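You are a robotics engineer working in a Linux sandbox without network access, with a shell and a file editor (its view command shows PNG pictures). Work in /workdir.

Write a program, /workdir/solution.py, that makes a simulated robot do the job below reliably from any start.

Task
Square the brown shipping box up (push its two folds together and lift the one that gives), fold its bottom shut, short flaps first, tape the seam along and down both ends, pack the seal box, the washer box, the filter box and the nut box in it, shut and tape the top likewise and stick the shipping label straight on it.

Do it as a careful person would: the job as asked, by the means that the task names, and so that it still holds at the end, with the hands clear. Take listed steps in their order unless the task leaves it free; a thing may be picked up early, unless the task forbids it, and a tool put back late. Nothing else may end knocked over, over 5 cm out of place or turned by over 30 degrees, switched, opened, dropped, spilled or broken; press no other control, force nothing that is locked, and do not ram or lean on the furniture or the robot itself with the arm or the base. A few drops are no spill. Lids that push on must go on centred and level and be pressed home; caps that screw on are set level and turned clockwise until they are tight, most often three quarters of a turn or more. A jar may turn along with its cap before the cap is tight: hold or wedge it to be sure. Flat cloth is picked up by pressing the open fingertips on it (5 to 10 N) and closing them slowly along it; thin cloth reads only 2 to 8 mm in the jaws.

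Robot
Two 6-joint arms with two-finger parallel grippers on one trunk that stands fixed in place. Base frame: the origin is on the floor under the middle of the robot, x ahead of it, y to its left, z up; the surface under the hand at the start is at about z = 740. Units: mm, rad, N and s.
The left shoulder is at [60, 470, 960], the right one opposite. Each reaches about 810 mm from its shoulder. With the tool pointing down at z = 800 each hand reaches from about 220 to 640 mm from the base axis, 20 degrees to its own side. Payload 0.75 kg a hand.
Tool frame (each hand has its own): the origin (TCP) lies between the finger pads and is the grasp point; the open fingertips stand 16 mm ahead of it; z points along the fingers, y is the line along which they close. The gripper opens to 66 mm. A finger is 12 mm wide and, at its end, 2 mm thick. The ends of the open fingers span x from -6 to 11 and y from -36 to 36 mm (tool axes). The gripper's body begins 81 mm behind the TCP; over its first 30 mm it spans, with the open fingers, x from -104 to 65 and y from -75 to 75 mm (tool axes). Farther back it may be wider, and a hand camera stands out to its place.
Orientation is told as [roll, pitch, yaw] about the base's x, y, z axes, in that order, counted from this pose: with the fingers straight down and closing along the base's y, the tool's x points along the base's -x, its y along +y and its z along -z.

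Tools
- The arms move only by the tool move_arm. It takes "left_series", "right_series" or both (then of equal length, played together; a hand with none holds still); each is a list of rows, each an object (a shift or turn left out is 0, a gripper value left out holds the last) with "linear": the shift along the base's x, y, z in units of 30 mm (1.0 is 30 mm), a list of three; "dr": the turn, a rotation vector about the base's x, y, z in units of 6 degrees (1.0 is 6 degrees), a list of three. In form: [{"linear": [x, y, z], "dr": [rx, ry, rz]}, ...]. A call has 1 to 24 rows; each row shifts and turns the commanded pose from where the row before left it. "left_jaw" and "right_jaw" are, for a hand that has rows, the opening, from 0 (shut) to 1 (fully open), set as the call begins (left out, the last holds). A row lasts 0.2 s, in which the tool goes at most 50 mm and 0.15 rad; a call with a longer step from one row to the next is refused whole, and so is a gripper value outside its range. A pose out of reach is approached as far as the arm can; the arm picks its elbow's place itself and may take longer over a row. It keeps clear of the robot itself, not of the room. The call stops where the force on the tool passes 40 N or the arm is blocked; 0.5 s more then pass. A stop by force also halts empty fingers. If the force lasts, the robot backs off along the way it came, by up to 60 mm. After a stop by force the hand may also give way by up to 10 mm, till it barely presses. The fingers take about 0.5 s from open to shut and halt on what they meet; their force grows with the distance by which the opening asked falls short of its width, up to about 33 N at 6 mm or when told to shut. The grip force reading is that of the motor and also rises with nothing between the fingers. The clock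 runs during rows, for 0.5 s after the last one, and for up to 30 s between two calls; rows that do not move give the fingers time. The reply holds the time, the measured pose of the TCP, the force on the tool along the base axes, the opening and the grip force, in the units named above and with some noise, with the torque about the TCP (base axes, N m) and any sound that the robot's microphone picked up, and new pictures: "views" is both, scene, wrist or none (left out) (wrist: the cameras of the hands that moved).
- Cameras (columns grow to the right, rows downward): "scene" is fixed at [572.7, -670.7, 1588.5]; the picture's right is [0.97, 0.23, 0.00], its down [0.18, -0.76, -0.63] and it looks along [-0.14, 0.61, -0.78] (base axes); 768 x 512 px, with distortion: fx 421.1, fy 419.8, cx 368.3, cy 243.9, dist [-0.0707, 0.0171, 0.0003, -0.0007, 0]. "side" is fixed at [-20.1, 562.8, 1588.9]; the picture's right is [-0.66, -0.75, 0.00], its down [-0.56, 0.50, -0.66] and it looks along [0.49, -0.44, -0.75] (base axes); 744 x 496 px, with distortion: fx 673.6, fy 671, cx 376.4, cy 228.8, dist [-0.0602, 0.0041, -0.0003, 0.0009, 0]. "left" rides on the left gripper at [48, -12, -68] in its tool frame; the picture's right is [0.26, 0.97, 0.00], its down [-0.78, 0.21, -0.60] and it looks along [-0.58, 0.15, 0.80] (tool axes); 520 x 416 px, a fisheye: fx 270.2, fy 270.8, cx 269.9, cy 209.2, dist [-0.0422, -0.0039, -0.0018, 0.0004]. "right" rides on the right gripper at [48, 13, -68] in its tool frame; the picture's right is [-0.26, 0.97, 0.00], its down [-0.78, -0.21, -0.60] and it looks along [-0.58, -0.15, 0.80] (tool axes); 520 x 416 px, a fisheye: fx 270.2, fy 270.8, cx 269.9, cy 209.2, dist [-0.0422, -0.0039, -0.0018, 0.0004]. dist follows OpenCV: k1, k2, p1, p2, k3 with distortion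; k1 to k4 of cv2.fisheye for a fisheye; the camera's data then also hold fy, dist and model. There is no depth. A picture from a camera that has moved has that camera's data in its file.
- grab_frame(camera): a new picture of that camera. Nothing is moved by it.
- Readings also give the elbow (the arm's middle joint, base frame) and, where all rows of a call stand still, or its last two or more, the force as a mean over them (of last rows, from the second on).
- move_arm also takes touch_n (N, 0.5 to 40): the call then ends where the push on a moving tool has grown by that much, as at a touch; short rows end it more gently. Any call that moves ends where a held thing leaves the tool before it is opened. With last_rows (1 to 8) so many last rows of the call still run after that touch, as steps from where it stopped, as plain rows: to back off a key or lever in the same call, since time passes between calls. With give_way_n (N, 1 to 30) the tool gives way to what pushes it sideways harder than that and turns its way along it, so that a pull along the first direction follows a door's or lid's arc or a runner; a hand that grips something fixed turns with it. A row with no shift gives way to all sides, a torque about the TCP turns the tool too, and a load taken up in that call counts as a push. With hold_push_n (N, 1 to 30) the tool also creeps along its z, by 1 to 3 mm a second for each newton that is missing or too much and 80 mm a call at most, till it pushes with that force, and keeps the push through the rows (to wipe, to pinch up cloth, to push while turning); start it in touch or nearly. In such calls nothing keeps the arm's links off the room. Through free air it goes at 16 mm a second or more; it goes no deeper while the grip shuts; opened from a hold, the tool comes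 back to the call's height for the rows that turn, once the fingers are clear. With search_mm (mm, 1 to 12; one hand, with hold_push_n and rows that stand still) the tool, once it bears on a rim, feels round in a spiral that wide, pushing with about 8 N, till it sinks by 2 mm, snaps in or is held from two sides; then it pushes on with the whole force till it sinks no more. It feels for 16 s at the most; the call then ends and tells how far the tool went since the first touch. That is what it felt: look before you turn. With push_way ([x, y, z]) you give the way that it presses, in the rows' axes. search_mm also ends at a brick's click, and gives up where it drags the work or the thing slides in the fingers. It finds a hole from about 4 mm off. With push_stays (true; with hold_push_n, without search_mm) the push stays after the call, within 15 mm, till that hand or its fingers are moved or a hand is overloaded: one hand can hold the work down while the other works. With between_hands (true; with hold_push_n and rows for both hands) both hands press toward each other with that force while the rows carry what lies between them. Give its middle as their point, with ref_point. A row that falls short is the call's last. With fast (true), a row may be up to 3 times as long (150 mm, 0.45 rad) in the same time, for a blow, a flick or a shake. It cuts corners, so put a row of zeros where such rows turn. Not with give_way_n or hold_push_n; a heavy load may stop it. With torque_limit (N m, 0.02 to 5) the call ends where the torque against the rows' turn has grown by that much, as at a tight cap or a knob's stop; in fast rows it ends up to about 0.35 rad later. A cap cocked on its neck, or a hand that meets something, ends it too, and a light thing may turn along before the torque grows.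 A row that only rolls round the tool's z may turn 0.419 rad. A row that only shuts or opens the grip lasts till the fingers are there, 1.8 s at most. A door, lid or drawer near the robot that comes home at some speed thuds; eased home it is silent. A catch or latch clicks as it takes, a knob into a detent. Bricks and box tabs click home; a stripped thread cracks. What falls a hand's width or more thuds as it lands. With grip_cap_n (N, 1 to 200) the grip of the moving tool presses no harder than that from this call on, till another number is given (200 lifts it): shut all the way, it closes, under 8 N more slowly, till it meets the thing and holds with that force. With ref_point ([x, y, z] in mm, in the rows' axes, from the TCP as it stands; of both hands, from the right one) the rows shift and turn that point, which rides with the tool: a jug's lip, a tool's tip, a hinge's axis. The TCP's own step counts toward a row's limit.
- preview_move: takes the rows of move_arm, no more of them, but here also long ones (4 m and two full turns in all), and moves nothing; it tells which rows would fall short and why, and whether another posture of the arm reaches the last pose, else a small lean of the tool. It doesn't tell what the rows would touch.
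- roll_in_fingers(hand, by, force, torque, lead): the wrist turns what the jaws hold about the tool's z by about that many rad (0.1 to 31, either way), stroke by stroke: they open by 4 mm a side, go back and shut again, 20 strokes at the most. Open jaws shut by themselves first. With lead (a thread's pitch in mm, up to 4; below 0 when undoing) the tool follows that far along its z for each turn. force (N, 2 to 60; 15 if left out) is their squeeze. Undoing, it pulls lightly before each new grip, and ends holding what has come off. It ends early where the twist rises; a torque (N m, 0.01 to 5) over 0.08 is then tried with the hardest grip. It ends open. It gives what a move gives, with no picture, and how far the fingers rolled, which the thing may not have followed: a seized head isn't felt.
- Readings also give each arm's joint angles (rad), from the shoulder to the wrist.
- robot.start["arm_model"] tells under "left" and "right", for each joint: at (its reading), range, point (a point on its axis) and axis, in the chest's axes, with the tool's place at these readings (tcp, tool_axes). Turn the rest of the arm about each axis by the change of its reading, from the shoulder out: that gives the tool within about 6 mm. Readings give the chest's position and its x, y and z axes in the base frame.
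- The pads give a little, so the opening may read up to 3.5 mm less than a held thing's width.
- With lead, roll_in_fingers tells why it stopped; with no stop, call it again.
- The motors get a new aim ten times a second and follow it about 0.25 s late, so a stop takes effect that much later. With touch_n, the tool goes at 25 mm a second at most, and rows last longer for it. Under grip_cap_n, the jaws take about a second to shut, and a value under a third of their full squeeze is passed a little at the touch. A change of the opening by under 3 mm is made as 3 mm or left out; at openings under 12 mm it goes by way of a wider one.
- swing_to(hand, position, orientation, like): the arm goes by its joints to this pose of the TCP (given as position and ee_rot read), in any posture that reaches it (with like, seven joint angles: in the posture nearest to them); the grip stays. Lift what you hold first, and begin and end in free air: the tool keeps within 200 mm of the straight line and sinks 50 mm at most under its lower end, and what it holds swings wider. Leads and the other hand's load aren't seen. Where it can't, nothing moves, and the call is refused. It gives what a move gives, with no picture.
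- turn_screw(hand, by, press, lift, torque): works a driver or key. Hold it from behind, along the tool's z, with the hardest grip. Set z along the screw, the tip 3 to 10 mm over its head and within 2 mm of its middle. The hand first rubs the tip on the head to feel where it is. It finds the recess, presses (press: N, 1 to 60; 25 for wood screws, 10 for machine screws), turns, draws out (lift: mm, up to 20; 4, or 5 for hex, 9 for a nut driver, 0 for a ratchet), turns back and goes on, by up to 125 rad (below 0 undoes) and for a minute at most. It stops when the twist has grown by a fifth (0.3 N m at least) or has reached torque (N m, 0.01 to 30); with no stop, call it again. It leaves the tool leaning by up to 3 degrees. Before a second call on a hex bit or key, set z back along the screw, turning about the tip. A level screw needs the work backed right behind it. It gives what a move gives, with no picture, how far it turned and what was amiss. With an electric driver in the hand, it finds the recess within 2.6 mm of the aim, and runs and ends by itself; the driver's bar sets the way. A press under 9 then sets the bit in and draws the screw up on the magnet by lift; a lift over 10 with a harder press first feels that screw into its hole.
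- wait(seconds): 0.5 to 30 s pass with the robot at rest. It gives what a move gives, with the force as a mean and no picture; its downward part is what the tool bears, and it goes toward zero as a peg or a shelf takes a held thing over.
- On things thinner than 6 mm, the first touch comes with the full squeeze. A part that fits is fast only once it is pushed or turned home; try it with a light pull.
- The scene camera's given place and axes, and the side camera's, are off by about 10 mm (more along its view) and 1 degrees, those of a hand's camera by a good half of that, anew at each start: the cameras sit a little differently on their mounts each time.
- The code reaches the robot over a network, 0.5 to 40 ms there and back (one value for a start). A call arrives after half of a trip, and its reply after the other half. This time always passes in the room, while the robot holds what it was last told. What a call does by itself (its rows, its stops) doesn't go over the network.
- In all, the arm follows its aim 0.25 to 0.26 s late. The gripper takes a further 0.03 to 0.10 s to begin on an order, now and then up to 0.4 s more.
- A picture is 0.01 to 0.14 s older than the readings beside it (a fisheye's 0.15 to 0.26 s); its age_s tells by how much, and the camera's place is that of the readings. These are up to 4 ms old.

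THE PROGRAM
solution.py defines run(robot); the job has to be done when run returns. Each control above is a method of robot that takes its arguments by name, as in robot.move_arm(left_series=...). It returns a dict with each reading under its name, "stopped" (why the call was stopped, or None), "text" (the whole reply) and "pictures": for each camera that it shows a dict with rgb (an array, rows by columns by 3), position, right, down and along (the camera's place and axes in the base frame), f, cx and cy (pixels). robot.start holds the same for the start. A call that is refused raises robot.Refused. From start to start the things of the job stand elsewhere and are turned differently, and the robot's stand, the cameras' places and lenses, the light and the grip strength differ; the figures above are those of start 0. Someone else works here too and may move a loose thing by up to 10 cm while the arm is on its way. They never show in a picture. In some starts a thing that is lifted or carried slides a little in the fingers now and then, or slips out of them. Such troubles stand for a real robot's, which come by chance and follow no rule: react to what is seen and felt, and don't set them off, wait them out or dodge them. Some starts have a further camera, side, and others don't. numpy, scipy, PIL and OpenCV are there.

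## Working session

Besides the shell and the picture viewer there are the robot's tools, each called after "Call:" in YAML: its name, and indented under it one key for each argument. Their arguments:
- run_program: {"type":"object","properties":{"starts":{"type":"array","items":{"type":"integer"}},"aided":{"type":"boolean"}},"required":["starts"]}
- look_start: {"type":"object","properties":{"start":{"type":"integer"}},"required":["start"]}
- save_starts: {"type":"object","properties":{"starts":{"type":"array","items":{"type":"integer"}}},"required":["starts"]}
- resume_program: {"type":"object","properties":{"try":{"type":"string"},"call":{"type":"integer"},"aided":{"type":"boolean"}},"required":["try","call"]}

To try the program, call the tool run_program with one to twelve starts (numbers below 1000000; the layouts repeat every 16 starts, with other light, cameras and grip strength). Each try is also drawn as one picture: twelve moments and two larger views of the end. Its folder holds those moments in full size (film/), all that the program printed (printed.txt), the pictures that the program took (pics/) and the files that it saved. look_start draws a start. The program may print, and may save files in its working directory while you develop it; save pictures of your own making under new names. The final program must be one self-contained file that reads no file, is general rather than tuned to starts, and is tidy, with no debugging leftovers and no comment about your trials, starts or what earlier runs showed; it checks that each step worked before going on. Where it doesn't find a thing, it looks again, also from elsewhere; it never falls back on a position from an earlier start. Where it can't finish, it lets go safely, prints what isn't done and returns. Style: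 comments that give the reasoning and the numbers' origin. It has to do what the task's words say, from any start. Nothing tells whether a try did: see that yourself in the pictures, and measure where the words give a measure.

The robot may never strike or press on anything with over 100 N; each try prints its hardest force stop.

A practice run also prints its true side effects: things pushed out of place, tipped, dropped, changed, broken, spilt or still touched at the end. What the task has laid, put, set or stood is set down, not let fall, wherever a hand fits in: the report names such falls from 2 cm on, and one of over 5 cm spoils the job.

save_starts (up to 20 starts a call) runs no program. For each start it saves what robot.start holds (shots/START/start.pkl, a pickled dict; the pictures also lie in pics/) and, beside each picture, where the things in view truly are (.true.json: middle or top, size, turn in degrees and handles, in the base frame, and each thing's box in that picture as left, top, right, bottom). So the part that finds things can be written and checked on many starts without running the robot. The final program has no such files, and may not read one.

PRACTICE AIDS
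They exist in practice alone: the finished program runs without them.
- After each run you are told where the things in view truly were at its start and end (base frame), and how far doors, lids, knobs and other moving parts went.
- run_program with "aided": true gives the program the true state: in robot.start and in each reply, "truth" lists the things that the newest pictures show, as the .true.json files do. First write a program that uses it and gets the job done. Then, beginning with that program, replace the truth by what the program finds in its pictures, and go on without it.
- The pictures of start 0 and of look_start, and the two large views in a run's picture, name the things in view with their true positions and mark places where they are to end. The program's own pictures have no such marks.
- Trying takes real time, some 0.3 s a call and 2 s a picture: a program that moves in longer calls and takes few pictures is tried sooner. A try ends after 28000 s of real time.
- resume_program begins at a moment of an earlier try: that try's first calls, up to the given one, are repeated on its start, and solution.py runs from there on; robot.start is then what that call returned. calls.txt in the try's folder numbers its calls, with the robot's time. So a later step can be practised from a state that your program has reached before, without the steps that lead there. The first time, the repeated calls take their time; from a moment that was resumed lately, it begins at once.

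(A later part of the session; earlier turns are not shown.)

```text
truly, parts that move: brown shipping box back bottom flap turns from 90 (shut) to 0 (open) degrees: 0 at the start, -2.9 to 90.3 on the way, 90 at the end; brown shipping box front bottom flap turns from 90 (shut) to 0 (open) degrees: 0 at the start, -2.9 to 90.3 on the way, 90 at the end; brown shipping box back wall turns from 90 (shut) to 0 (open) degrees: 178 at the start, 45 to 178 on the way, 91.6 at the end; brown shipping box left bottom flap turns from 90 (shut) to 0 (open) degrees: 0 at the start, -0.7 to 149.5 on the way, 89.7 at the end; brown shipping box right wall turns from 90 (shut) to 0 (open) degrees: 2 at the start, 2 to 135 on the way, 88.4 at the end; brown shipping box left wall turns from 90 (shut) to 0 (open) degrees: 2 at the start, 2 to 99.8 on the way, 88.4 at the end; brown shipping box back top flap turns from 90 (shut) to 0 (open) degrees: 0 at the start, -90.7 to 90.3 on the way, 90.3 at the end; brown shipping box left top flap turns from 90 (shut) to 0 (open) degrees: 0 at the start, 0 to 153.2 on the way, 91.7 at the end

start 198: the program ran to its end; ended at 1509 s after 1054 calls; force stops 2, the hardest at 52 N; side effects: none; picture: runs/102_start198/film.png
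truly, at the start (base frame, mm): seal box middle [540.0, 552.0, 764.0], turned -175.0 degrees; brown shipping box inside top [379.0, 234.0, 818.0], turned -107.0 degrees; washer box middle [544.0, 452.0, 766.0], turned 180.0 degrees; filter box middle [410.0, 546.0, 763.0], turned -178.0 degrees; nut box middle [415.0, 446.0, 765.0], turned -174.0 degrees; shipping label middle [475.0, -368.0, 821.0], turned -90.0 degrees; brown shipping box right bottom flap middle [286.0, 69.0, 744.0], turned to -0.0 degrees (shut 90.0, open 0.0); brown shipping box back bottom flap middle [292.0, 104.0, 751.0], turned to 0.0 degrees (shut 90.0, open 0.0); brown shipping box right wall middle [367.0, 44.0, 744.0], turned to 2.0 degrees (shut 90.0, open 0.0); brown shipping box back wall middle [377.0, 78.0, 751.0], turned to 178.0 degrees (shut 90.0, open 0.0); brown shipping box back top flap middle [462.0, 52.0, 751.0], turned to 0.0 degrees (shut 90.0, open 0.0); brown shipping box front bottom flap middle [337.0, 247.0, 742.0], turned to 0.0 degrees (shut 90.0, open 0.0); brown shipping box left bottom flap middle [351.0, 280.0, 748.0], turned to 0.0 degrees (shut 90.0, open 0.0); brown shipping box left wall middle [432.0, 255.0, 748.0], turned to 2.0 degrees (shut 90.0, open 0.0); brown shipping box front top flap middle [506.0, 195.0, 742.0], turned to 0.0 degrees (shut 90.0, open 0.0); order board middle [482.0, 500.0, 743.0], turned 93.0 degrees
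truly, at the end (base frame, mm): brown shipping box middle [326.0, -83.0, 792.0], turned 151.0 degrees; seal box middle [365.0, -51.0, 764.0], turned 62.0 degrees; brown shipping box inside top [363.0, -15.0, 748.0], turned 151.0 degrees; washer box middle [385.0, 20.0, 765.0], turned 153.0 degrees; filter box middle [305.0, -23.0, 764.0], turned 65.0 degrees; nut box middle [345.0, -37.0, 800.0], turned 62.0 degrees; shipping label middle [475.0, -368.0, 821.0], turned -90.0 degrees; brown shipping box left top flap middle [426.0, -51.0, 838.0], turned to 91.5 degrees (shut 90.0, open 0.0); brown shipping box left wall middle [460.0, -69.0, 792.0], turned to 88.8 degrees (shut 90.0, open 0.0); brown shipping box right top flap middle [298.0, 22.0, 839.0], turned to 90.0 degrees (shut 90.0, open 0.0); brown shipping box right wall middle [265.0, 40.0, 792.0], turned to 88.8 degrees (shut 90.0, open 0.0); red tape gun middle [434.0, -233.0, 775.0], turned -1.0 degrees; brown shipping box front top flap middle [345.0, -49.0, 843.0], turned to 90.3 degrees (shut 90.0, open 0.0); brown shipping box back top flap middle [380.0, 20.0, 843.0], turned to 90.3 degrees (shut 90.0, open 0.0); brown shipping box left bottom flap middle [426.0, -51.0, 745.0], turned to 89.7 degrees (shut 90.0, open 0.0); brown shipping box right bottom flap middle [298.0, 22.0, 745.0], turned to 89.7 degrees (shut 90.0, open 0.0)
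truly, parts that move: brown shipping box right bottom flap turns from 90 (shut) to 0 (open) degrees: -0 at the start, -0.1 to 150.1 on the way, 89.7 at the end; brown shipping box back bottom flap turns from 90 (shut) to 0 (open) degrees: 0 at the start, -2.8 to 90.3 on the way, 90 at the end; brown shipping box right wall turns from 90 (shut) to 0 (open) degrees: 2 at the start, 2 to 135 on the way, 88.8 at the end; brown shipping box back wall turns from 90 (shut) to 0 (open) degrees: 178 at the start, 45 to 178 on the way, 91.2 at the end; brown shipping box back top flap turns from 90 (shut) to 0 (open) degrees: 0 at the start, -87.8 to 90.4 on the way, 90.3 at the end; brown shipping box front bottom flap turns from 90 (shut) to 0 (open) degrees: 0 at the start, -3.1 to 90.3 on the way, 90 at the end; brown shipping box left bottom flap turns from 90 (shut) to 0 (open) degrees: 0 at the start, -1 to 148.8 on the way, 89.7 at the end; brown shipping box left wall turns from 90 (shut) to 0 (open) degrees: 2 at the start, 2 to 135 on the way, 88.8 at the end

start 199: the program ran to its end; ended at 1104 s after 779 calls; force stops 2, the hardest at 45 N; side effects: none; picture: runs/102_start199/film.png
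truly, at the start (base frame, mm): brown shipping box middle [420.0, 195.0, 742.0], turned -105.0 degrees; seal box middle [434.0, 447.0, 764.0], turned 92.0 degrees; brown shipping box inside top [377.0, 206.0, 818.0], turned -105.0 degrees; washer box middle [334.0, 447.0, 766.0], turned 87.0 degrees; filter box middle [434.0, 577.0, 763.0], turned 89.0 degrees; nut box middle [334.0, 577.0, 765.0], turned 93.0 degrees; shipping label middle [459.0, -371.0, 821.0], turned -88.0 degrees; brown shipping box back bottom flap middle [296.0, 73.0, 751.0], turned to 0.0 degrees (shut 90.0, open 0.0); brown shipping box back wall middle [381.0, 50.0, 751.0], turned to 178.0 degrees (shut 90.0, open 0.0); brown shipping box back top flap middle [467.0, 27.0, 751.0], turned to 0.0 degrees (shut 90.0, open 0.0); brown shipping box front bottom flap middle [334.0, 218.0, 742.0], turned to 0.0 degrees (shut 90.0, open 0.0); brown shipping box left bottom flap middle [347.0, 251.0, 748.0], turned to 0.0 degrees (shut 90.0, open 0.0); brown shipping box left wall middle [429.0, 229.0, 748.0], turned to 2.0 degrees (shut 90.0, open 0.0); order board middle [384.0, 507.0, 743.0], turned 0.0 degrees; red tape gun middle [415.0, -237.0, 775.0], turned 2.0 degrees; brown shipping box front top flap middle [506.0, 172.0, 742.0], turned to 0.0 degrees (shut 90.0, open 0.0)
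truly, at the end (base frame, mm): brown shipping box middle [368.0, -40.0, 792.0], turned 153.0 degrees; seal box middle [403.0, -10.0, 764.0], turned 67.0 degrees; brown shipping box inside top [403.0, 29.0, 748.0], turned 153.0 degrees; washer box middle [414.0, 66.0, 765.0], turned 157.0 degrees; filter box middle [348.0, 22.0, 764.0], turned -113.0 degrees; nut box middle [385.0, 5.0, 803.0], turned -118.0 degrees; shipping label middle [393.0, 2.0, 845.0], turned -114.0 degrees; label feeder middle [485.0, -373.0, 783.0], turned -88.0 degrees; order board middle [384.0, 507.0, 743.0], turned 0.0 degrees; tape gun board middle [422.0, -310.0, 743.0], turned -88.0 degrees; red tape gun middle [467.0, -218.0, 775.0], turned -8.0 degrees; brown shipping box right top flap middle [336.0, 64.0, 839.0], turned to 90.0 degrees (shut 90.0, open 0.0); brown shipping box back top flap middle [418.0, 65.0, 843.0], turned to 90.2 degrees (shut 90.0, open 0.0); brown shipping box right wall middle [302.0, 81.0, 792.0], turned to 88.5 degrees (shut 90.0, open 0.0)
truly, parts that move: brown shipping box back bottom flap turns from 90 (shut) to 0 (open) degrees: 0 at the start, -2.6 to 90.3 on the way, 90 at the end; brown shipping box back wall turns from 90 (shut) to 0 (open) degrees: 178 at the start, 45 to 178 on the way, 91.5 at the end; brown shipping box back top flap turns from 90 (shut) to 0 (open) degrees: 0 at the start, -90.3 to 90.4 on the way, 90.2 at the end; brown shipping box front bottom flap turns from 90 (shut) to 0 (open) degrees: 0 at the start, -2.6 to 90.3 on the way, 90 at the end; brown shipping box left bottom flap turns from 90 (shut) to 0 (open) degrees: 0 at the start, 0 to 148.2 on the way, 89.7 at the end; brown shipping box left wall turns from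 90 (shut) to 0 (open) degrees: 2 at the start, 2 to 98.6 on the way, 88.5 at the end; brown shipping box front top flap turns from 90 (shut) to 0 (open) degrees: 0 at the start, -92.1 to 90.4 on the way, 90.3 at the end; brown shipping box left top flap turns from 90 (shut) to 0 (open) degrees: 0 at the start, 0 to 153.3 on the way, 92 at the end

start 200: the program ran to its end; ended at 1607 s after 1140 calls; force stops 0; side effects: none; picture: runs/102_start200/film.png
truly, at the start (base frame, mm): brown shipping box middle [499.0, 9.0, 742.0], turned -95.0 degrees; seal box middle [633.0, 361.0, 764.0], turned 133.0 degrees; brown shipping box inside top [455.0, 12.0, 818.0], turned -95.0 degrees; washer box middle [557.0, 296.0, 766.0], turned 128.0 degrees; filter box middle [548.0, 460.0, 763.0], turned 130.0 degrees; nut box middle [472.0, 394.0, 765.0], turned 134.0 degrees; shipping label middle [543.0, -457.0, 821.0], turned -87.0 degrees; brown shipping box back bottom flap middle [398.0, -133.0, 751.0], turned to 0.0 degrees (shut 90.0, open 0.0); brown shipping box front bottom flap middle [411.0, 16.0, 742.0], turned to 0.0 degrees (shut 90.0, open 0.0); brown shipping box left bottom flap middle [417.0, 51.0, 748.0], turned to 0.0 degrees (shut 90.0, open 0.0); brown shipping box back wall middle [487.0, -141.0, 751.0], turned to 178.0 degrees (shut 90.0, open 0.0); brown shipping box left wall middle [502.0, 44.0, 748.0], turned to 2.0 degrees (shut 90.0, open 0.0); brown shipping box back top flap middle [575.0, -148.0, 751.0], turned to 0.0 degrees (shut 90.0, open 0.0); brown shipping box front top flap middle [588.0, 1.0, 742.0], turned to 0.0 degrees (shut 90.0, open 0.0); order board middle [556.0, 374.0, 743.0], turned 41.0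 degrees; brown shipping box left top flap middle [587.0, 37.0, 748.0], turned to 0.0 degrees (shut 90.0, open 0.0)
truly, at the end (base frame, mm): brown shipping box middle [399.0, -92.0, 792.0], turned 154.0 degrees; seal box middle [429.0, -62.0, 763.0], turned 66.0 degrees; brown shipping box inside top [432.0, -23.0, 748.0], turned 154.0 degrees; washer box middle [448.0, 13.0, 767.0], turned 155.0 degrees; filter box middle [373.0, -29.0, 764.0], turned 72.0 degrees; nut box middle [416.0, -45.0, 800.0], turned 66.0 degrees; shipping label middle [417.0, -48.0, 845.0], turned -114.0 degrees; red tape gun middle [496.0, -323.0, 775.0], turned 3.0 degrees; tape gun board middle [504.0, -394.0, 743.0], turned -87.0 degrees; label feeder middle [569.0, -456.0, 783.0], turned -87.0 degrees; order board middle [556.0, 374.0, 743.0], turned 41.0 degrees; brown shipping box front top flap middle [415.0, -58.0, 843.0], turned to 90.3 degrees (shut 90.0, open 0.0)
truly, parts that move: brown shipping box back bottom flap turns from 90 (shut) to 0 (open) degrees: 0 at the start, -3.3 to 90.3 on the way, 90 at the end; brown shipping box front bottom flap turns from 90 (shut) to 0 (open) degrees: 0 at the start, -3.3 to 90.3 on the way, 90 at the end; brown shipping box left bottom flap turns from 90 (shut) to 0 (open) degrees: 0 at the start, -0.5 to 148.5 on the way, 89.7 at the end; brown shipping box back wall turns from 90 (shut) to 0 (open) degrees: 178 at the start, 45 to 178 on the way, 91.3 at the end; brown shipping box left wall turns from 90 (shut) to 0 (open) degrees: 2 at the start, 2 to 135 on the way, 88.7 at the end; brown shipping box back top flap turns from 90 (shut) to 0 (open) degrees: 0 at the start, -89.2 to 90.4 on the way, 90.2 at the end; brown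 shipping box front top flap turns from 90 (shut) to 0 (open) degrees: 0 at the start, -93 to 90.4 on the way, 90.3 at the end; brown shipping box left top flap turns from 90 (shut) to 0 (open) degrees: 0 at the start, 0 to 153.1 on the way, 91.5 at the end

start 201: the program ran to its end; ended at 1232 s after 872 calls; force stops 0; side effects: none; picture: runs/102_start201/film.png
truly, at the start (base frame, mm): brown shipping box middle [447.0, 26.0, 742.0], turned -81.0 degrees; seal box middle [622.0, 387.0, 764.0], turned -154.0 degrees; brown shipping box inside top [403.0, 19.0, 818.0], turned -81.0 degrees; washer box middle [663.0, 296.0, 766.0], turned -159.0 degrees; filter box middle [504.0, 334.0, 763.0], turned -157.0 degrees; nut box middle [545.0, 243.0, 765.0], turned -153.0 degrees; shipping label middle [488.0, -503.0, 821.0], turned -93.0 degrees; brown shipping box back bottom flap middle [382.0, -136.0, 751.0], turned to 0.0 degrees (shut 90.0, open 0.0); brown shipping box front bottom flap middle [359.0, 12.0, 742.0], turned to 0.0 degrees (shut 90.0, open 0.0); wiping cloth middle [474.0, 640.0, 766.0], its own corners [[574.0, 605.0, 742.0], [475.0, 635.0, 741.0], [346.0, 711.0, 741.0], [471.0, 601.0, 781.0]], 17% lying open; brown shipping box left bottom flap middle [357.0, 48.0, 748.0], turned to 0.0 degrees (shut 90.0, open 0.0); brown shipping box back wall middle [470.0, -122.0, 751.0], turned to 178.0 degrees (shut 90.0, open 0.0); brown shipping box left wall middle [441.0, 61.0, 748.0], turned to 2.0 degrees (shut 90.0, open 0.0); brown shipping box back top flap middle [558.0, -108.0, 751.0], turned to 0.0 degrees (shut 90.0, open 0.0); brown shipping box left top flap middle [525.0, 74.0, 748.0], turned to 0.0 degrees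 (shut 90.0, open 0.0); brown shipping box front top flap middle [534.0, 40.0, 742.0], turned to 0.0 degrees (shut 90.0, open 0.0)
truly, at the end (base frame, mm): brown shipping box middle [370.0, -59.0, 792.0], turned 149.0 degrees; seal box middle [405.0, -32.0, 764.0], turned 62.0 degrees; brown shipping box inside top [410.0, 6.0, 748.0], turned 149.0 degrees; washer box middle [426.0, 41.0, 767.0], turned 153.0 degrees; filter box middle [353.0, 4.0, 764.0], turned 60.0 degrees; nut box middle [389.0, -15.0, 800.0], turned 60.0 degrees; shipping label middle [392.0, -17.0, 845.0], turned -119.0 degrees; red tape gun middle [454.0, -371.0, 775.0], turned -3.0 degrees; tape gun board middle [456.0, -436.0, 743.0], turned -93.0 degrees; label feeder middle [514.0, -504.0, 783.0], turned -93.0 degrees; wiping cloth middle [474.0, 640.0, 766.0], its own corners [[574.0, 605.0, 742.0], [475.0, 635.0, 741.0], [346.0, 711.0, 741.0], [471.0, 601.0, 781.0]], 17% lying open; brown shipping box right top flap middle [346.0, 46.0, 839.0], turned to 90.0 degrees (shut 90.0, open 0.0)
truly, parts that move: brown shipping box back bottom flap turns from 90 (shut) to 0 (open) degrees: 0 at the start, -3 to 90.3 on the way, 90 at the end; brown shipping box front bottom flap turns from 90 (shut) to 0 (open) degrees: 0 at the start, -2.8 to 90.3 on the way, 90 at the end; brown shipping box left bottom flap turns from 90 (shut) to 0 (open) degrees: 0 at the start, 0 to 149 on the way, 89.7 at the end; brown shipping box back wall turns from 90 (shut) to 0 (open) degrees: 178 at the start, 45 to 178 on the way, 91.3 at the end; brown shipping box left wall turns from 90 (shut) to 0 (open) degrees: 2 at the start, 2 to 135 on the way, 88.7 at the end; brown shipping box back top flap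 turns from 90 (shut) to 0 (open) degrees: 0 at the start, -89.3 to 90.4 on the way, 90.2 at the end; brown shipping box left top flap turns from 90 (shut) to 0 (open) degrees: 0 at the start, 0 to 153.1 on the way, 91.8 at the end; brown shipping box front top flap turns from 90 (shut) to 0 (open) degrees: 0 at the start, -90.5 to 90.4 on the way, 90.3 at the end

start 202: the program ran to its end; ended at 1241 s after 869 calls; force stops 1, the hardest at 45 N; side effects: none; picture: runs/102_start202/film.png
truly, at the start (base frame, mm): brown shipping box middle [427.0, 35.0, 742.0], turned -90.0 degrees; seal box middle [672.0, 293.0, 764.0], turned 104.0 degrees; brown shipping box inside top [383.0, 35.0, 818.0], turned -90.0 degrees; washer box middle [575.0, 271.0, 766.0], turned 99.0 degrees; filter box middle [644.0, 420.0, 763.0], turned 101.0 degrees; nut box middle [547.0, 398.0, 765.0], turned 105.0 degrees; shipping label middle [485.0, -515.0, 821.0], turned -88.0 degrees; brown shipping box back bottom flap middle [339.0, -115.0, 751.0], turned to 0.0 degrees (shut 90.0, open 0.0); brown shipping box front bottom flap middle [338.0, 35.0, 742.0], turned to 0.0 degrees (shut 90.0, open 0.0); order board middle [610.0, 341.0, 743.0], turned 12.0 degrees; brown shipping box right bottom flap middle [342.0, -150.0, 744.0], turned to -0.0 degrees (shut 90.0, open 0.0); brown shipping box left bottom flap middle [342.0, 70.0, 748.0], turned to 0.0 degrees (shut 90.0, open 0.0); brown shipping box left wall middle [427.0, 70.0, 748.0], turned to 2.0 degrees (shut 90.0, open 0.0); brown shipping box back wall middle [427.0, -115.0, 751.0], turned to 178.0 degrees (shut 90.0, open 0.0); brown shipping box left top flap middle [512.0, 70.0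, 748.0], turned to 0.0 degrees (shut 90.0, open 0.0); brown shipping box right wall middle [427.0, -150.0, 744.0], turned to 2.0 degrees (shut 90.0, open 0.0)
truly, at the end (base frame, mm): brown shipping box middle [370.0, -86.0, 792.0], turned 151.0 degrees; seal box middle [400.0, -49.0, 763.0], turned 64.0 degrees; brown shipping box inside top [408.0, -19.0, 748.0], turned 151.0 degrees; washer box middle [423.0, 18.0, 767.0], turned 153.0 degrees; filter box middle [343.0, -17.0, 770.0], turned 61.0 degrees; nut box middle [389.0, -40.0, 803.0], turned 60.0 degrees; shipping label middle [397.0, -44.0, 845.0], turned -117.0 degrees; red tape gun middle [439.0, -382.0, 775.0], turned 1.0 degrees; tape gun board middle [447.0, -451.0, 743.0], turned -88.0 degrees; label feeder middle [511.0, -514.0, 783.0], turned -88.0 degrees; brown shipping box front top flap middle [389.0, -53.0, 843.0], turned to 90.3 degrees (shut 90.0, open 0.0); wiping cloth middle [474.0, 640.0, 766.0], its own corners [[574.0, 605.0, 742.0], [475.0, 635.0, 741.0], [346.0, 711.0, 741.0], [471.0, 601.0, 781.0]], 17% lying open
truly, parts that move: brown shipping box back bottom flap turns from 90 (shut) to 0 (open) degrees: 0 at the start, -2.5 to 90.3 on the way, 90 at the end; brown shipping box front bottom flap turns from 90 (shut) to 0 (open) degrees: 0 at the start, -2.6 to 90.3 on the way, 90 at the end; brown shipping box right bottom flap turns from 90 (shut) to 0 (open) degrees: -0 at the start, -0 to 150.2 on the way, 89.7 at the end; brown shipping box left bottom flap turns from 90 (shut) to 0 (open) degrees: 0 at the start, -0.1 to 148.8 on the way, 89.7 at the end; brown shipping box left wall turns from 90 (shut) to 0 (open) degrees: 2 at the start, 2 to 95.3 on the way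, 88.7 at the end; brown shipping box back wall turns from 90 (shut) to 0 (open) degrees: 178 at the start, 45 to 178 on the way, 91.3 at the end; brown shipping box left top flap turns from 90 (shut) to 0 (open) degrees: 0 at the start, 0 to 153 on the way, 92.3 at the end; brown shipping box right wall turns from 90 (shut) to 0 (open) degrees: 2 at the start, 2 to 135 on the way, 88.7 at the end

start 203: the program ran to its end; ended at 1297 s after 915 calls; force stops 0; side effects: none; picture: runs/102_start203/film.png
truly, at the start (base frame, mm): brown shipping box middle [429.0, 104.0, 742.0], turned -94.0 degrees; seal box middle [567.0, 466.0, 764.0], turned 180.0 degrees; brown shipping box inside top [384.0, 107.0, 818.0], turned -94.0 degrees; washer box middle [563.0, 366.0, 766.0], turned 175.0 degrees; filter box middle [437.0, 471.0, 763.0], turned 177.0 degrees; nut box middle [433.0, 372.0, 765.0], turned -179.0 degrees; shipping label middle [499.0, -413.0, 821.0], turned -86.0 degrees; brown shipping box back bottom flap middle [330.0, -39.0, 751.0], turned to 0.0 degrees (shut 90.0, open 0.0); order board middle [505.0, 419.0, 743.0], turned 88.0 degrees; brown shipping box back wall middle [418.0, -46.0, 751.0], turned to 178.0 degrees (shut 90.0, open 0.0); brown shipping box front bottom flap middle [340.0, 110.0, 742.0], turned to 0.0 degrees (shut 90.0, open 0.0); brown shipping box left bottom flap middle [347.0, 145.0, 748.0], turned to 0.0 degrees (shut 90.0, open 0.0); brown shipping box back top flap middle [507.0, -52.0, 751.0], turned to 0.0 degrees (shut 90.0, open 0.0); brown shipping box left wall middle [432.0, 139.0, 748.0], turned to 2.0 degrees (shut 90.0, open 0.0); wiping cloth middle [474.0, 740.0, 766.0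], its own corners [[574.0, 705.0, 742.0], [475.0, 735.0, 741.0], [346.0, 811.0, 741.0], [471.0, 701.0, 781.0]], 17% lying open; brown shipping box front top flap middle [518.0, 97.0, 742.0], turned to 0.0 degrees (shut 90.0, open 0.0)
truly, at the end (base frame, mm): brown shipping box middle [346.0, -109.0, 792.0], turned 151.0 degrees; seal box middle [383.0, -82.0, 764.0], turned 61.0 degrees; brown shipping box inside top [384.0, -42.0, 748.0], turned 151.0 degrees; washer box middle [405.0, -8.0, 765.0], turned 152.0 degrees; filter box middle [329.0, -52.0, 764.0], turned 59.0 degrees; nut box middle [362.0, -63.0, 800.0], turned 62.0 degrees; shipping label middle [499.0, -413.0, 821.0], turned -86.0 degrees; brown shipping box left top flap middle [447.0, -78.0, 838.0], turned to 91.7 degrees (shut 90.0, open 0.0); brown shipping box left wall middle [480.0, -96.0, 792.0], turned to 88.9 degrees (shut 90.0, open 0.0); brown shipping box right top flap middle [319.0, -5.0, 839.0], turned to 90.0 degrees (shut 90.0, open 0.0); brown shipping box right wall middle [285.0, 13.0, 792.0], turned to 88.9 degrees (shut 90.0, open 0.0); red tape gun middle [450.0, -280.0, 775.0], turned 4.0 degrees; brown shipping box front top flap middle [365.0, -76.0, 843.0], turned to 90.3 degrees (shut 90.0, open 0.0); brown shipping box left bottom flap middle [447.0, -78.0, 745.0], turned to 89.7 degrees (shut 90.0, open 0.0); brown shipping box back top flap middle [401.0, -7.0, 843.0], turned to 90.3 degrees (shut 90.0, open 0.0); brown shipping box back wall middle [419.0, 26.0, 792.0], turned to 91.1 degrees (shut 90.0, open 0.0)
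truly, parts that move: brown shipping box back bottom flap turns from 90 (shut) to 0 (open) degrees: 0 at the start, -3.1 to 90.3 on the way, 90 at the end; brown shipping box back wall turns from 90 (shut) to 0 (open) degrees: 178 at the start, 45 to 178 on the way, 91.1 at the end; brown shipping box front bottom flap turns from 90 (shut) to 0 (open) degrees: 0 at the start, -2.9 to 90.3 on the way, 90 at the end; brown shipping box left bottom flap turns from 90 (shut) to 0 (open) degrees: 0 at the start, 0 to 149.1 on the way, 89.7 at the end; brown shipping box back top flap turns from 90 (shut) to 0 (open) degrees: 0 at the start, -89.9 to 90.4 on the way, 90.3 at the end; brown shipping box left wall turns from 90 (shut) to 0 (open) degrees: 2 at the start, 2 to 135 on the way, 88.9 at the end; brown shipping box front top flap turns from 90 (shut) to 0 (open) degrees: 0 at the start, -90.6 to 90.4 on the way, 90.3 at the end; brown shipping box left top flap turns from 90 (shut) to 0 (open) degrees: 0 at the start, 0 to 153.2 on the way, 91.7 at the end

start 205: the program ran to its end; ended at 1032 s after 734 calls; force stops 0; side effects: none; picture: runs/102_start205/film.png
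truly, at the start (base frame, mm): brown shipping box middle [473.0, 56.0, 742.0], turned -108.0 degrees; seal box middle [405.0, 257.0, 764.0], turned 10.0 degrees; brown shipping box inside top [430.0, 70.0, 818.0], turned -108.0 degrees; washer box middle [391.0, 356.0, 766.0], turned 5.0 degrees; filter box middle [534.0, 276.0, 763.0], turned 7.0 degrees; nut box middle [520.0, 375.0, 765.0], turned 11.0 degrees; shipping label middle [503.0, -499.0, 821.0], turned -86.0 degrees; order board middle [458.0, 315.0, 743.0], turned -82.0 degrees; brown shipping box back bottom flap middle [342.0, -59.0, 751.0], turned to 0.0 degrees (shut 90.0, open 0.0); brown shipping box right bottom flap middle [335.0, -94.0, 744.0], turned to -0.0 degrees (shut 90.0, open 0.0); brown shipping box back wall middle [426.0, -87.0, 751.0], turned to 178.0 degrees (shut 90.0, open 0.0); brown shipping box right wall middle [415.0, -120.0, 744.0], turned to 2.0 degrees (shut 90.0, open 0.0); brown shipping box left bottom flap middle [403.0, 116.0, 748.0], turned to 0.0 degrees (shut 90.0, open 0.0); brown shipping box front bottom flap middle [388.0, 83.0, 742.0], turned to 0.0 degrees (shut 90.0, open 0.0); brown shipping box left wall middle [483.0, 89.0, 748.0], turned to 2.0 degrees (shut 90.0, open 0.0); brown shipping box back top flap middle [511.0, -114.0, 751.0], turned to 0.0 degrees (shut 90.0, open 0.0)
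truly, at the end (base frame, mm): brown shipping box middle [363.0, -87.0, 792.0], turned 150.0 degrees; seal box middle [401.0, -61.0, 764.0], turned -119.0 degrees; brown shipping box inside top [402.0, -21.0, 748.0], turned 150.0 degrees; filter box middle [346.0, -24.0, 764.0], turned -120.0 degrees; nut box middle [384.0, -44.0, 801.0], turned -120.0 degrees; shipping label middle [384.0, -45.0, 845.0], turned -118.0 degrees; red tape gun middle [454.0, -368.0, 775.0], turned 4.0 degrees; tape gun board middle [464.0, -436.0, 743.0], turned -86.0 degrees; order board middle [458.0, 315.0, 743.0], turned -82.0 degrees; label feeder middle [529.0, -497.0, 783.0], turned -86.0 degrees; brown shipping box front top flap middle [383.0, -54.0, 843.0], turned to 90.3 degrees (shut 90.0, open 0.0); wiping cloth middle [474.0, 640.0, 766.0], its own corners [[575.0, 605.0, 742.0], [476.0, 635.0, 741.0], [346.0, 710.0, 741.0], [471.0, 601.0, 781.0]], 17% lying open
truly, parts that move: brown shipping box back bottom flap turns from 90 (shut) to 0 (open) degrees: 0 at the start, -3.1 to 90.3 on the way, 90 at the end; brown shipping box right bottom flap turns from 90 (shut) to 0 (open) degrees: -0 at the start, -0 to 150.2 on the way, 89.7 at the end; brown shipping box back wall turns from 90 (shut) to 0 (open) degrees: 178 at the start, 45 to 178 on the way, 91.6 at the end; brown shipping box right wall turns from 90 (shut) to 0 (open) degrees: 2 at the start, 2 to 135 on the way, 88.4 at the end; brown shipping box left bottom flap turns from 90 (shut) to 0 (open) degrees: 0 at the start, -0.3 to 149.5 on the way, 89.7 at the end; brown shipping box front bottom flap turns from 90 (shut) to 0 (open) degrees: 0 at the start, -3.1 to 90.3 on the way, 90 at the end; brown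 shipping box left wall turns from 90 (shut) to 0 (open) degrees: 2 at the start, 2 to 135 on the way, 88.4 at the end; brown shipping box back top flap turns from 90 (shut) to 0 (open) degrees: 0 at the start, -90.6 to 90.3 on the way, 90.2 at the end

start 206: the program ran to its end; ended at 1323 s after 923 calls; force stops 0; side effects: none; picture: runs/102_start206/film.png
truly, at the start (base frame, mm): brown shipping box middle [410.0, 100.0, 742.0], turned -90.0 degrees; seal box middle [413.0, 472.0, 764.0], turned -116.0 degrees; brown shipping box inside top [365.0, 100.0, 818.0], turned -90.0 degrees; washer box middle [501.0, 424.0, 766.0], turned -121.0 degrees; filter box middle [351.0, 357.0, 763.0], turned -119.0 degrees; nut box middle [439.0, 310.0, 765.0], turned -115.0 degrees; shipping label middle [450.0, -400.0, 821.0], turned -90.0 degrees; brown shipping box back bottom flap middle [321.0, -50.0, 751.0], turned to 0.0 degrees (shut 90.0, open 0.0); brown shipping box front bottom flap middle [321.0, 100.0, 742.0], turned to 0.0 degrees (shut 90.0, open 0.0); brown shipping box left bottom flap middle [325.0, 135.0, 748.0], turned to 0.0 degrees (shut 90.0, open 0.0); brown shipping box back wall middle [410.0, -50.0, 751.0], turned to 178.0 degrees (shut 90.0, open 0.0); order board middle [428.0, 395.0, 743.0], turned 152.0 degrees; brown shipping box right wall middle [410.0, -85.0, 744.0], turned to 2.0 degrees (shut 90.0, open 0.0); brown shipping box left wall middle [410.0, 135.0, 748.0], turned to 2.0 degrees (shut 90.0, open 0.0); brown shipping box back top flap middle [499.0, -50.0, 751.0], turned to 0.0 degrees (shut 90.0, open 0.0); brown shipping box front top flap middle [499.0, 100.0, 742.0], turned to 0.0 degrees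 (shut 90.0, open 0.0)
truly, at the end (base frame, mm): brown shipping box middle [335.0, -106.0, 792.0], turned 152.0 degrees; seal box middle [375.0, -72.0, 764.0], turned 63.0 degrees; brown shipping box inside top [371.0, -38.0, 748.0], turned 152.0 degrees; washer box middle [391.0, 0.0, 767.0], turned 154.0 degrees; filter box middle [317.0, -44.0, 764.0], turned 68.0 degrees; nut box middle [355.0, -60.0, 801.0], turned 64.0 degrees; shipping label middle [450.0, -400.0, 821.0], turned -90.0 degrees; brown shipping box left top flap middle [434.0, -73.0, 838.0], turned to 91.5 degrees (shut 90.0, open 0.0); brown shipping box left wall middle [469.0, -90.0, 792.0], turned to 88.7 degrees (shut 90.0, open 0.0); brown shipping box right top flap middle [305.0, -2.0, 839.0], turned to 90.0 degrees (shut 90.0, open 0.0); brown shipping box right wall middle [271.0, 15.0, 792.0], turned to 88.7 degrees (shut 90.0, open 0.0); brown shipping box front top flap middle [353.0, -73.0, 843.0], turned to 90.3 degrees (shut 90.0, open 0.0); red tape gun middle [417.0, -267.0, 775.0], turned 1.0 degrees; brown shipping box back top flap middle [386.0, -3.0, 843.0], turned to 90.3 degrees (shut 90.0, open 0.0); brown shipping box left bottom flap middle [434.0, -73.0, 745.0], turned to 89.7 degrees (shut 90.0, open 0.0); brown shipping box back wall middle [404.0, 31.0, 792.0], turned to 91.3 degrees (shut 90.0, open 0.0)
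truly, parts that move: brown shipping box back bottom flap turns from 90 (shut) to 0 (open) degrees: 0 at the start, -2.9 to 90.3 on the way, 90 at the end; brown shipping box front bottom flap turns from 90 (shut) to 0 (open) degrees: 0 at the start, -5.4 to 90.3 on the way, 90 at the end; brown shipping box left bottom flap turns from 90 (shut) to 0 (open) degrees: 0 at the start, -1.7 to 149.2 on the way, 89.7 at the end; brown shipping box back wall turns from 90 (shut) to 0 (open) degrees: 178 at the start, 45 to 178 on the way, 91.3 at the end; brown shipping box right wall turns from 90 (shut) to 0 (open) degrees: 2 at the start, 2 to 135 on the way, 88.7 at the end; brown shipping box left wall turns from 90 (shut) to 0 (open) degrees: 2 at the start, 2 to 135 on the way, 88.7 at the end; brown shipping box back top flap turns from 90 (shut) to 0 (open) degrees: 0 at the start, -87.3 to 90.4 on the way, 90.3 at the end; brown shipping box front top flap turns from 90 (shut) to 0 (open) degrees: 0 at the start, -90 to 90.4 on the way, 90.3 at the end

start 207: the program ran to its end; ended at 988 s after 670 calls; force stops 0; side effects: none; picture: runs/102_start207/film.png
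truly, at the start (base frame, mm): brown shipping box middle [489.0, -34.0, 742.0], turned -106.0 degrees; seal box middle [621.0, 311.0, 764.0], turned -173.0 degrees; brown shipping box inside top [446.0, -22.0, 818.0], turned -106.0 degrees; washer box middle [629.0, 211.0, 766.0], turned -178.0 degrees; filter box middle [491.0, 300.0, 763.0], turned -176.0 degrees; nut box middle [499.0, 200.0, 765.0], turned -172.0 degrees; shipping label middle [486.0, -560.0, 821.0], turned -93.0 degrees; brown shipping box back bottom flap middle [363.0, -154.0, 751.0], turned to 0.0 degrees (shut 90.0, open 0.0); brown shipping box right bottom flap middle [357.0, -189.0, 744.0], turned to -0.0 degrees (shut 90.0, open 0.0); brown shipping box front bottom flap middle [404.0, -10.0, 742.0], turned to 0.0 degrees (shut 90.0, open 0.0); brown shipping box back wall middle [448.0, -178.0, 751.0], turned to 178.0 degrees (shut 90.0, open 0.0); brown shipping box left bottom flap middle [417.0, 23.0, 748.0], turned to 0.0 degrees (shut 90.0, open 0.0); brown shipping box right wall middle [439.0, -212.0, 744.0], turned to 2.0 degrees (shut 90.0, open 0.0); brown shipping box left wall middle [499.0, 0.0, 748.0], turned to 2.0 degrees (shut 90.0, open 0.0); brown shipping box back top flap middle [534.0, -203.0, 751.0], turned to 0.0 degrees (shut 90.0, open 0.0); brown shipping box right top flap middle [520.0, -235.0, 744.0], turned to -0.0 degrees (shut 90.0, open 0.0)
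truly, at the end (base frame, mm): brown shipping box middle [370.0, -96.0, 866.0], turned -28.0 degrees; seal box middle [622.0, 313.0, 764.0], turned -174.0 degrees; brown shipping box inside top [405.0, -28.0, 911.0], turned -28.0 degrees; washer box middle [629.0, 214.0, 766.0], turned 179.0 degrees; filter box middle [492.0, 304.0, 763.0], turned -177.0 degrees; nut box middle [500.0, 216.0, 765.0], turned -179.0 degrees; shipping label middle [486.0, -560.0, 821.0], turned -93.0 degrees; brown shipping box right bottom flap middle [474.0, -62.0, 913.0], turned to 90.0 degrees (shut 90.0, open 0.0); brown shipping box right wall middle [507.0, -81.0, 866.0], turned to 87.4 degrees (shut 90.0, open 0.0); brown shipping box left bottom flap middle [342.0, 3.0, 913.0], turned to 90.0 degrees (shut 90.0, open 0.0); brown shipping box left wall middle [309.0, 23.0, 866.0], turned to 87.4 degrees (shut 90.0, open 0.0); brown shipping box front bottom flap middle [387.0, -62.0, 917.0], turned to 90.3 degrees (shut 90.0, open 0.0); brown shipping box back bottom flap middle [429.0, 3.0, 917.0], turned to 90.3 degrees (shut 90.0, open 0.0); brown shipping box right top flap middle [507.0, -81.0, 782.0], turned to -0.0 degrees (shut 90.0, open 0.0); brown shipping box left top flap middle [310.0, 22.0, 782.0], turned to 0.8 degrees (shut 90.0, open 0.0); brown shipping box back wall middle [447.0, 37.0, 866.0], turned to 92.6 degrees (shut 90.0, open 0.0)
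truly, parts that move: brown shipping box back bottom flap turns from 90 (shut) to 0 (open) degrees: 0 at the start, -2.5 to 90.3 on the way, 90.3 at the end; brown shipping box right bottom flap turns from 90 (shut) to 0 (open) degrees: -0 at the start, -1.1 to 150.2 on the way, 90 at the end; brown shipping box front bottom flap turns from 90 (shut) to 0 (open) degrees: 0 at the start, -2.2 to 90.3 on the way, 90.3 at the end; brown shipping box back wall turns from 90 (shut) to 0 (open) degrees: 178 at the start, 45 to 178 on the way, 92.6 at the end; brown shipping box left bottom flap turns from 90 (shut) to 0 (open) degrees: 0 at the start, -1.9 to 148.2 on the way, 90 at the end; brown shipping box right wall turns from 90 (shut) to 0 (open) degrees: 2 at the start, 2 to 135 on the way, 87.4 at the end; brown shipping box left wall turns from 90 (shut) to 0 (open) degrees: 2 at the start, 2 to 132.3 on the way, 87.4 at the end; brown shipping box back top flap turns from 90 (shut) to 0 (open) degrees: 0 at the start, -2.2 to 7.3 on the way, 1.4 at the end
```

```bash
cd /workdir; ./brief
```

```text
102_start192: survey@1 square_box@30
      see#12 the lying box q0.21 n44 [345 16 740 -2 17] | [307 0 822] y-40.0 t39 c25 rb=-8
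      TROUBLE the lying box was not found
  
102_start194: survey@1 square_box@30 stand_up@168 fold1@194 S N F tape1@288
      SHORT ('grasp_gun', 64) ['right:row 2 (row 2: joint 4 at its end (1 is at the shoulder); sho']
      SHORT ('return_gun', 192) ['right:row 10 (row 10: joint 4 at its end (1 is at the shoulder); s']
   turn_over@417 pack@491
      see#46 the nut box q0.36 n13 [606 214 785 -81] | [600 255 765] y-81.0 t0
      SHORT ('withdraw', 54) ['left:row 3 (row 3: the arm is stretched; short by 19.0 mm and 0.0']
      SHORT ('see_box', 170) ['left:row 1 (row 1: the arm is stretched; short by 6.0 mm and 0.01']
   fold2@706 D S N F tape2@834 stick_label@966 end@1076
    in box sea [51 -34 -78] y83 t0 was [1 50 -76] y0 t0 fil [-56 -31 -79] y93 t0 nut [-3 -15 -59] y89 t41 shi [-0 -29 2] y92 t0
102_start196: survey@1 square_box@29
      see#10 the lying box left q0.55 n41 [478 87 741 0 1] | [479 89 742] y-90.0 t0 c2
   stand_up@154 fold1@182 D S N F tape1@291 turn_over@414 pack@485 fold2@669 D S N F tape2@791 stick_label@917
      HEARD row 16 (right hand): the held thing left the tool; the commanded pose is now the measured one
      STOP ('lay_label', 72) row 16 (right hand): the held thing left the tool; the comm {'left': '[59 37 38 -1 103 17]', 'right': '[54 
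      see#67 the label q0.00 n0 [331 91 844 -46] | [439 -346 813] y123.0 t16
      STOP ('take_label', 31) row 2 (right hand): the force on the tool passed its limit  {'right': '[-25 44 100 58 100 -39]'}
      TROUBLE the label could not be laid on the box
  
    in box sea [18 -33 -80] y92 t5 was [-3 41 -77] y0 t0 fil [-47 -26 -80] y95 t0 nut [-4 -25 -43] y91 t1
102_start198: survey@1 square_box@31
      see#12 the lying box q0.67 n74 [487 164 740 -3 49] | [] yNone tNone c50
   stand_up@166 fold1@195 D S N F tape1@307
      tape ########### ##### -####
   turn_over@568
      STOP ('carry', 44) row 4 (right hand): the force on the tool passed its limit  {'left': '[28 43 86 74 70 10]', 'right': '[45 29 13
   pack@687 fold2@880 D S N F tape2@1006
      tape ########### ----- -####
      tape ########### ----- -####
      tape ########### ----- #####
      tape ########### ----- #####
      TROUBLE the tape does not cover the seam and its ends
  
    in box sea [22 -30 -79] y89 t5 was [-1 41 -78] y2 t3 fil [-48 -32 -79] y94 t0 nut [-4 -27 -42] y90 t1
102_start199: survey@1 square_box@30
      see#11 the lying box right q0.61 n57 [483 155 739 -5 3] | [482 161 742] y-94.0 t0 c2
   stand_up@158 fold1@188 S N F tape1@285 turn_over@410
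      STOP ('quarter_turn', 56) row 2 (right hand): the force on the tool passed its limit  {'left': '[28 44 85 72 73 10]', 'right': '[4
      STOP ('carry', 44) row 1 (right hand): the force on the tool passed its limit  {'left': '[28 46 81 71 75 12]', 'right': '[46 28 13
   pack@528 fold2@734 D S N F tape2@862 stick_label@990 end@1099
    in box sea [18 -35 -80] y94 t4 was [-7 38 -79] y4 t3 fil [-46 -31 -80] y94 t0 nut [-5 -30 -41] y89 t4 shi [3 -29 1] y93 t0
102_start200: survey@1 square_box@29 stand_up@234 fold1@261 S
      SHORT ('fold_short_flaps', 66) ['right:row 7 (row 7: the arm is stretched; short by 10.0 mm and 0.0']
      SHORT ('see_box', 170) ['right:row 1 (row 1: the arm is stretched; short by 8.0 mm and 0.01']
   N F tape1@361
      tape --######### ##### #####
      tape -########## ##### #####
      tape -########## ##### #####
   turn_over@737 pack@810 fold2@999 D S N F tape2@1125
      tape ------#-#-- ----- -####
      tape ########### ##### -####
   stick_label@1500 end@1602
    in box sea [14 -36 -80] y92 t4 was [-1 39 -76] y1 t0 fil [-50 -31 -79] y98 t0 nut [-5 -27 -43] y92 t1 shi [-3 -29 2] y92 t0
102_start201: survey@1 square_box@31 stand_up@156 fold1@183 S N F tape1@275 turn_over@398 pack@471
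      SHORT ('pick_item', 56) ['left:row 8 (row 8: the arm is stretched; short by 4.0 mm and 0.01']
      SHORT ('set_down', 78) ['left:row 4 (row 4: the arm is stretched; short by 34.0 mm and 0.0']
      STOP ('set_down', 79) row 5 (left hand): the arm was blocked (hand on something o {'left': '[53 39 74 -20 61 34]'}
   fold2@736 D S N F tape2@862
      tape ########### ----- #####
   stick_label@1118 end@1227
    in box sea [15 -35 -79] y93 t4 was [-4 38 -76] y4 t0 fil [-48 -31 -79] y91 t0 nut [-7 -29 -43] y91 t1 shi [-4 -29 2] y92 t0
102_start202: survey@1 square_box@30 stand_up@156 fold1@182 D S N F tape1@294 turn_over@419 pack@494
      SHORT ('pick_item', 56) ['left:row 10 (row 10: the arm is stretched; short by 10.0 mm and 0']
      STOP ('set_down', 82) row 1 (left hand): the force on the tool passed its limit a {'left': '[53 49 64 19 66 -74]'}
   fold2@689 D S S S N F tape2@874
      tape ########### ----- #####
   stick_label@1132
      see#77 the label held q0.69 n77 [-1 4 -1 -10 -2 5 40] | [388 -54 916] y-116.0 t38
   end@1235
    in box sea [8 -30 -80] y93 t4 was [-5 40 -76] y2 t0 fil [-58 -30 -73] y90 t90 nut [-6 -28 -40] y89 t7 shi [2 -27 2] y92 t0
102_start203: survey@1 square_box@30 stand_up@154 fold1@180 S D N F tape1@291 turn_over@417 pack@492 fold2@671 D
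      SHORT ('leave_flap', 91) ["left:row 1 (row 1: the arm can't take that pose from this posture"]
   S N F tape2@795
      tape ########### ----- ----#
      tape ########### ----- #####
      tape ########### ----- #####
      tape ########### ----- #####
      TROUBLE the tape does not cover the seam and its ends
  
    in box sea [22 -34 -80] y91 t5 was [-0 40 -79] y0 t3 fil [-44 -33 -80] y89 t0 nut [-7 -28 -44] y92 t1
102_start205: survey@1 square_box@30
      see#12 the lying box q0.68 n84 [493 74 740 2 46] | [] yNone tNone c46
   stand_up@159 fold1@186 S N F tape1@280 turn_over@405 pack@479 fold2@666 D S N F tape2@792 stick_label@918 end@1026
    in box sea [19 -35 -81] y91 t5 was [-5 37 -78] y3 t0 fil [-47 -31 -81] y90 t0 nut [-4 -29 -44] y90 t1 shi [-4 -30 0] y92 t0
102_start206: survey@1 square_box@30 stand_up@155 fold1@183 D S N F tape1@293 turn_over@417 pack@490 fold2@697 D
      SHORT ('leave_flap', 91) ["left:row 1 (row 1: the arm can't take that pose from this posture"]
   S N F tape2@822
      tape ##########- ----- -####
      tape ########### ----- -####
      tape ########### ----- #####
      tape ########### ----- #####
      TROUBLE the tape does not cover the seam and its ends
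  
    in box sea [22 -29 -79] y91 t5 was [-2 43 -76] y1 t0 fil [-46 -30 -79] y97 t0 nut [-2 -27 -42] y90 t2
102_start207: survey@1 square_box@30
      see#22 the lying box right q0.61 n53 [482 39 745 1 7] | [487 36 742] y-89.0 t0 c10
      see#23 the lying box q0.67 n74 [486 42 740 2 50] | [489 38 742] y-88.0 t0 c50
   stand_up@320 fold1@347 S D N F tape1@458
      tape ########### ----- #####
      tape ########### ----- #####
      SHORT ('see_box', 170) ['right:row 1 (row 1: the arm is stretched; short by 16.0 mm and 0.0']
      tape ########### ----- #####
      SHORT ('tape_missing', 240) ['right:row 8 (row 8: the arm is stretched; short by 13.0 mm and 0.0']
      tape ########### ----- #####
      TROUBLE the tape does not cover the seam and its ends
  
```

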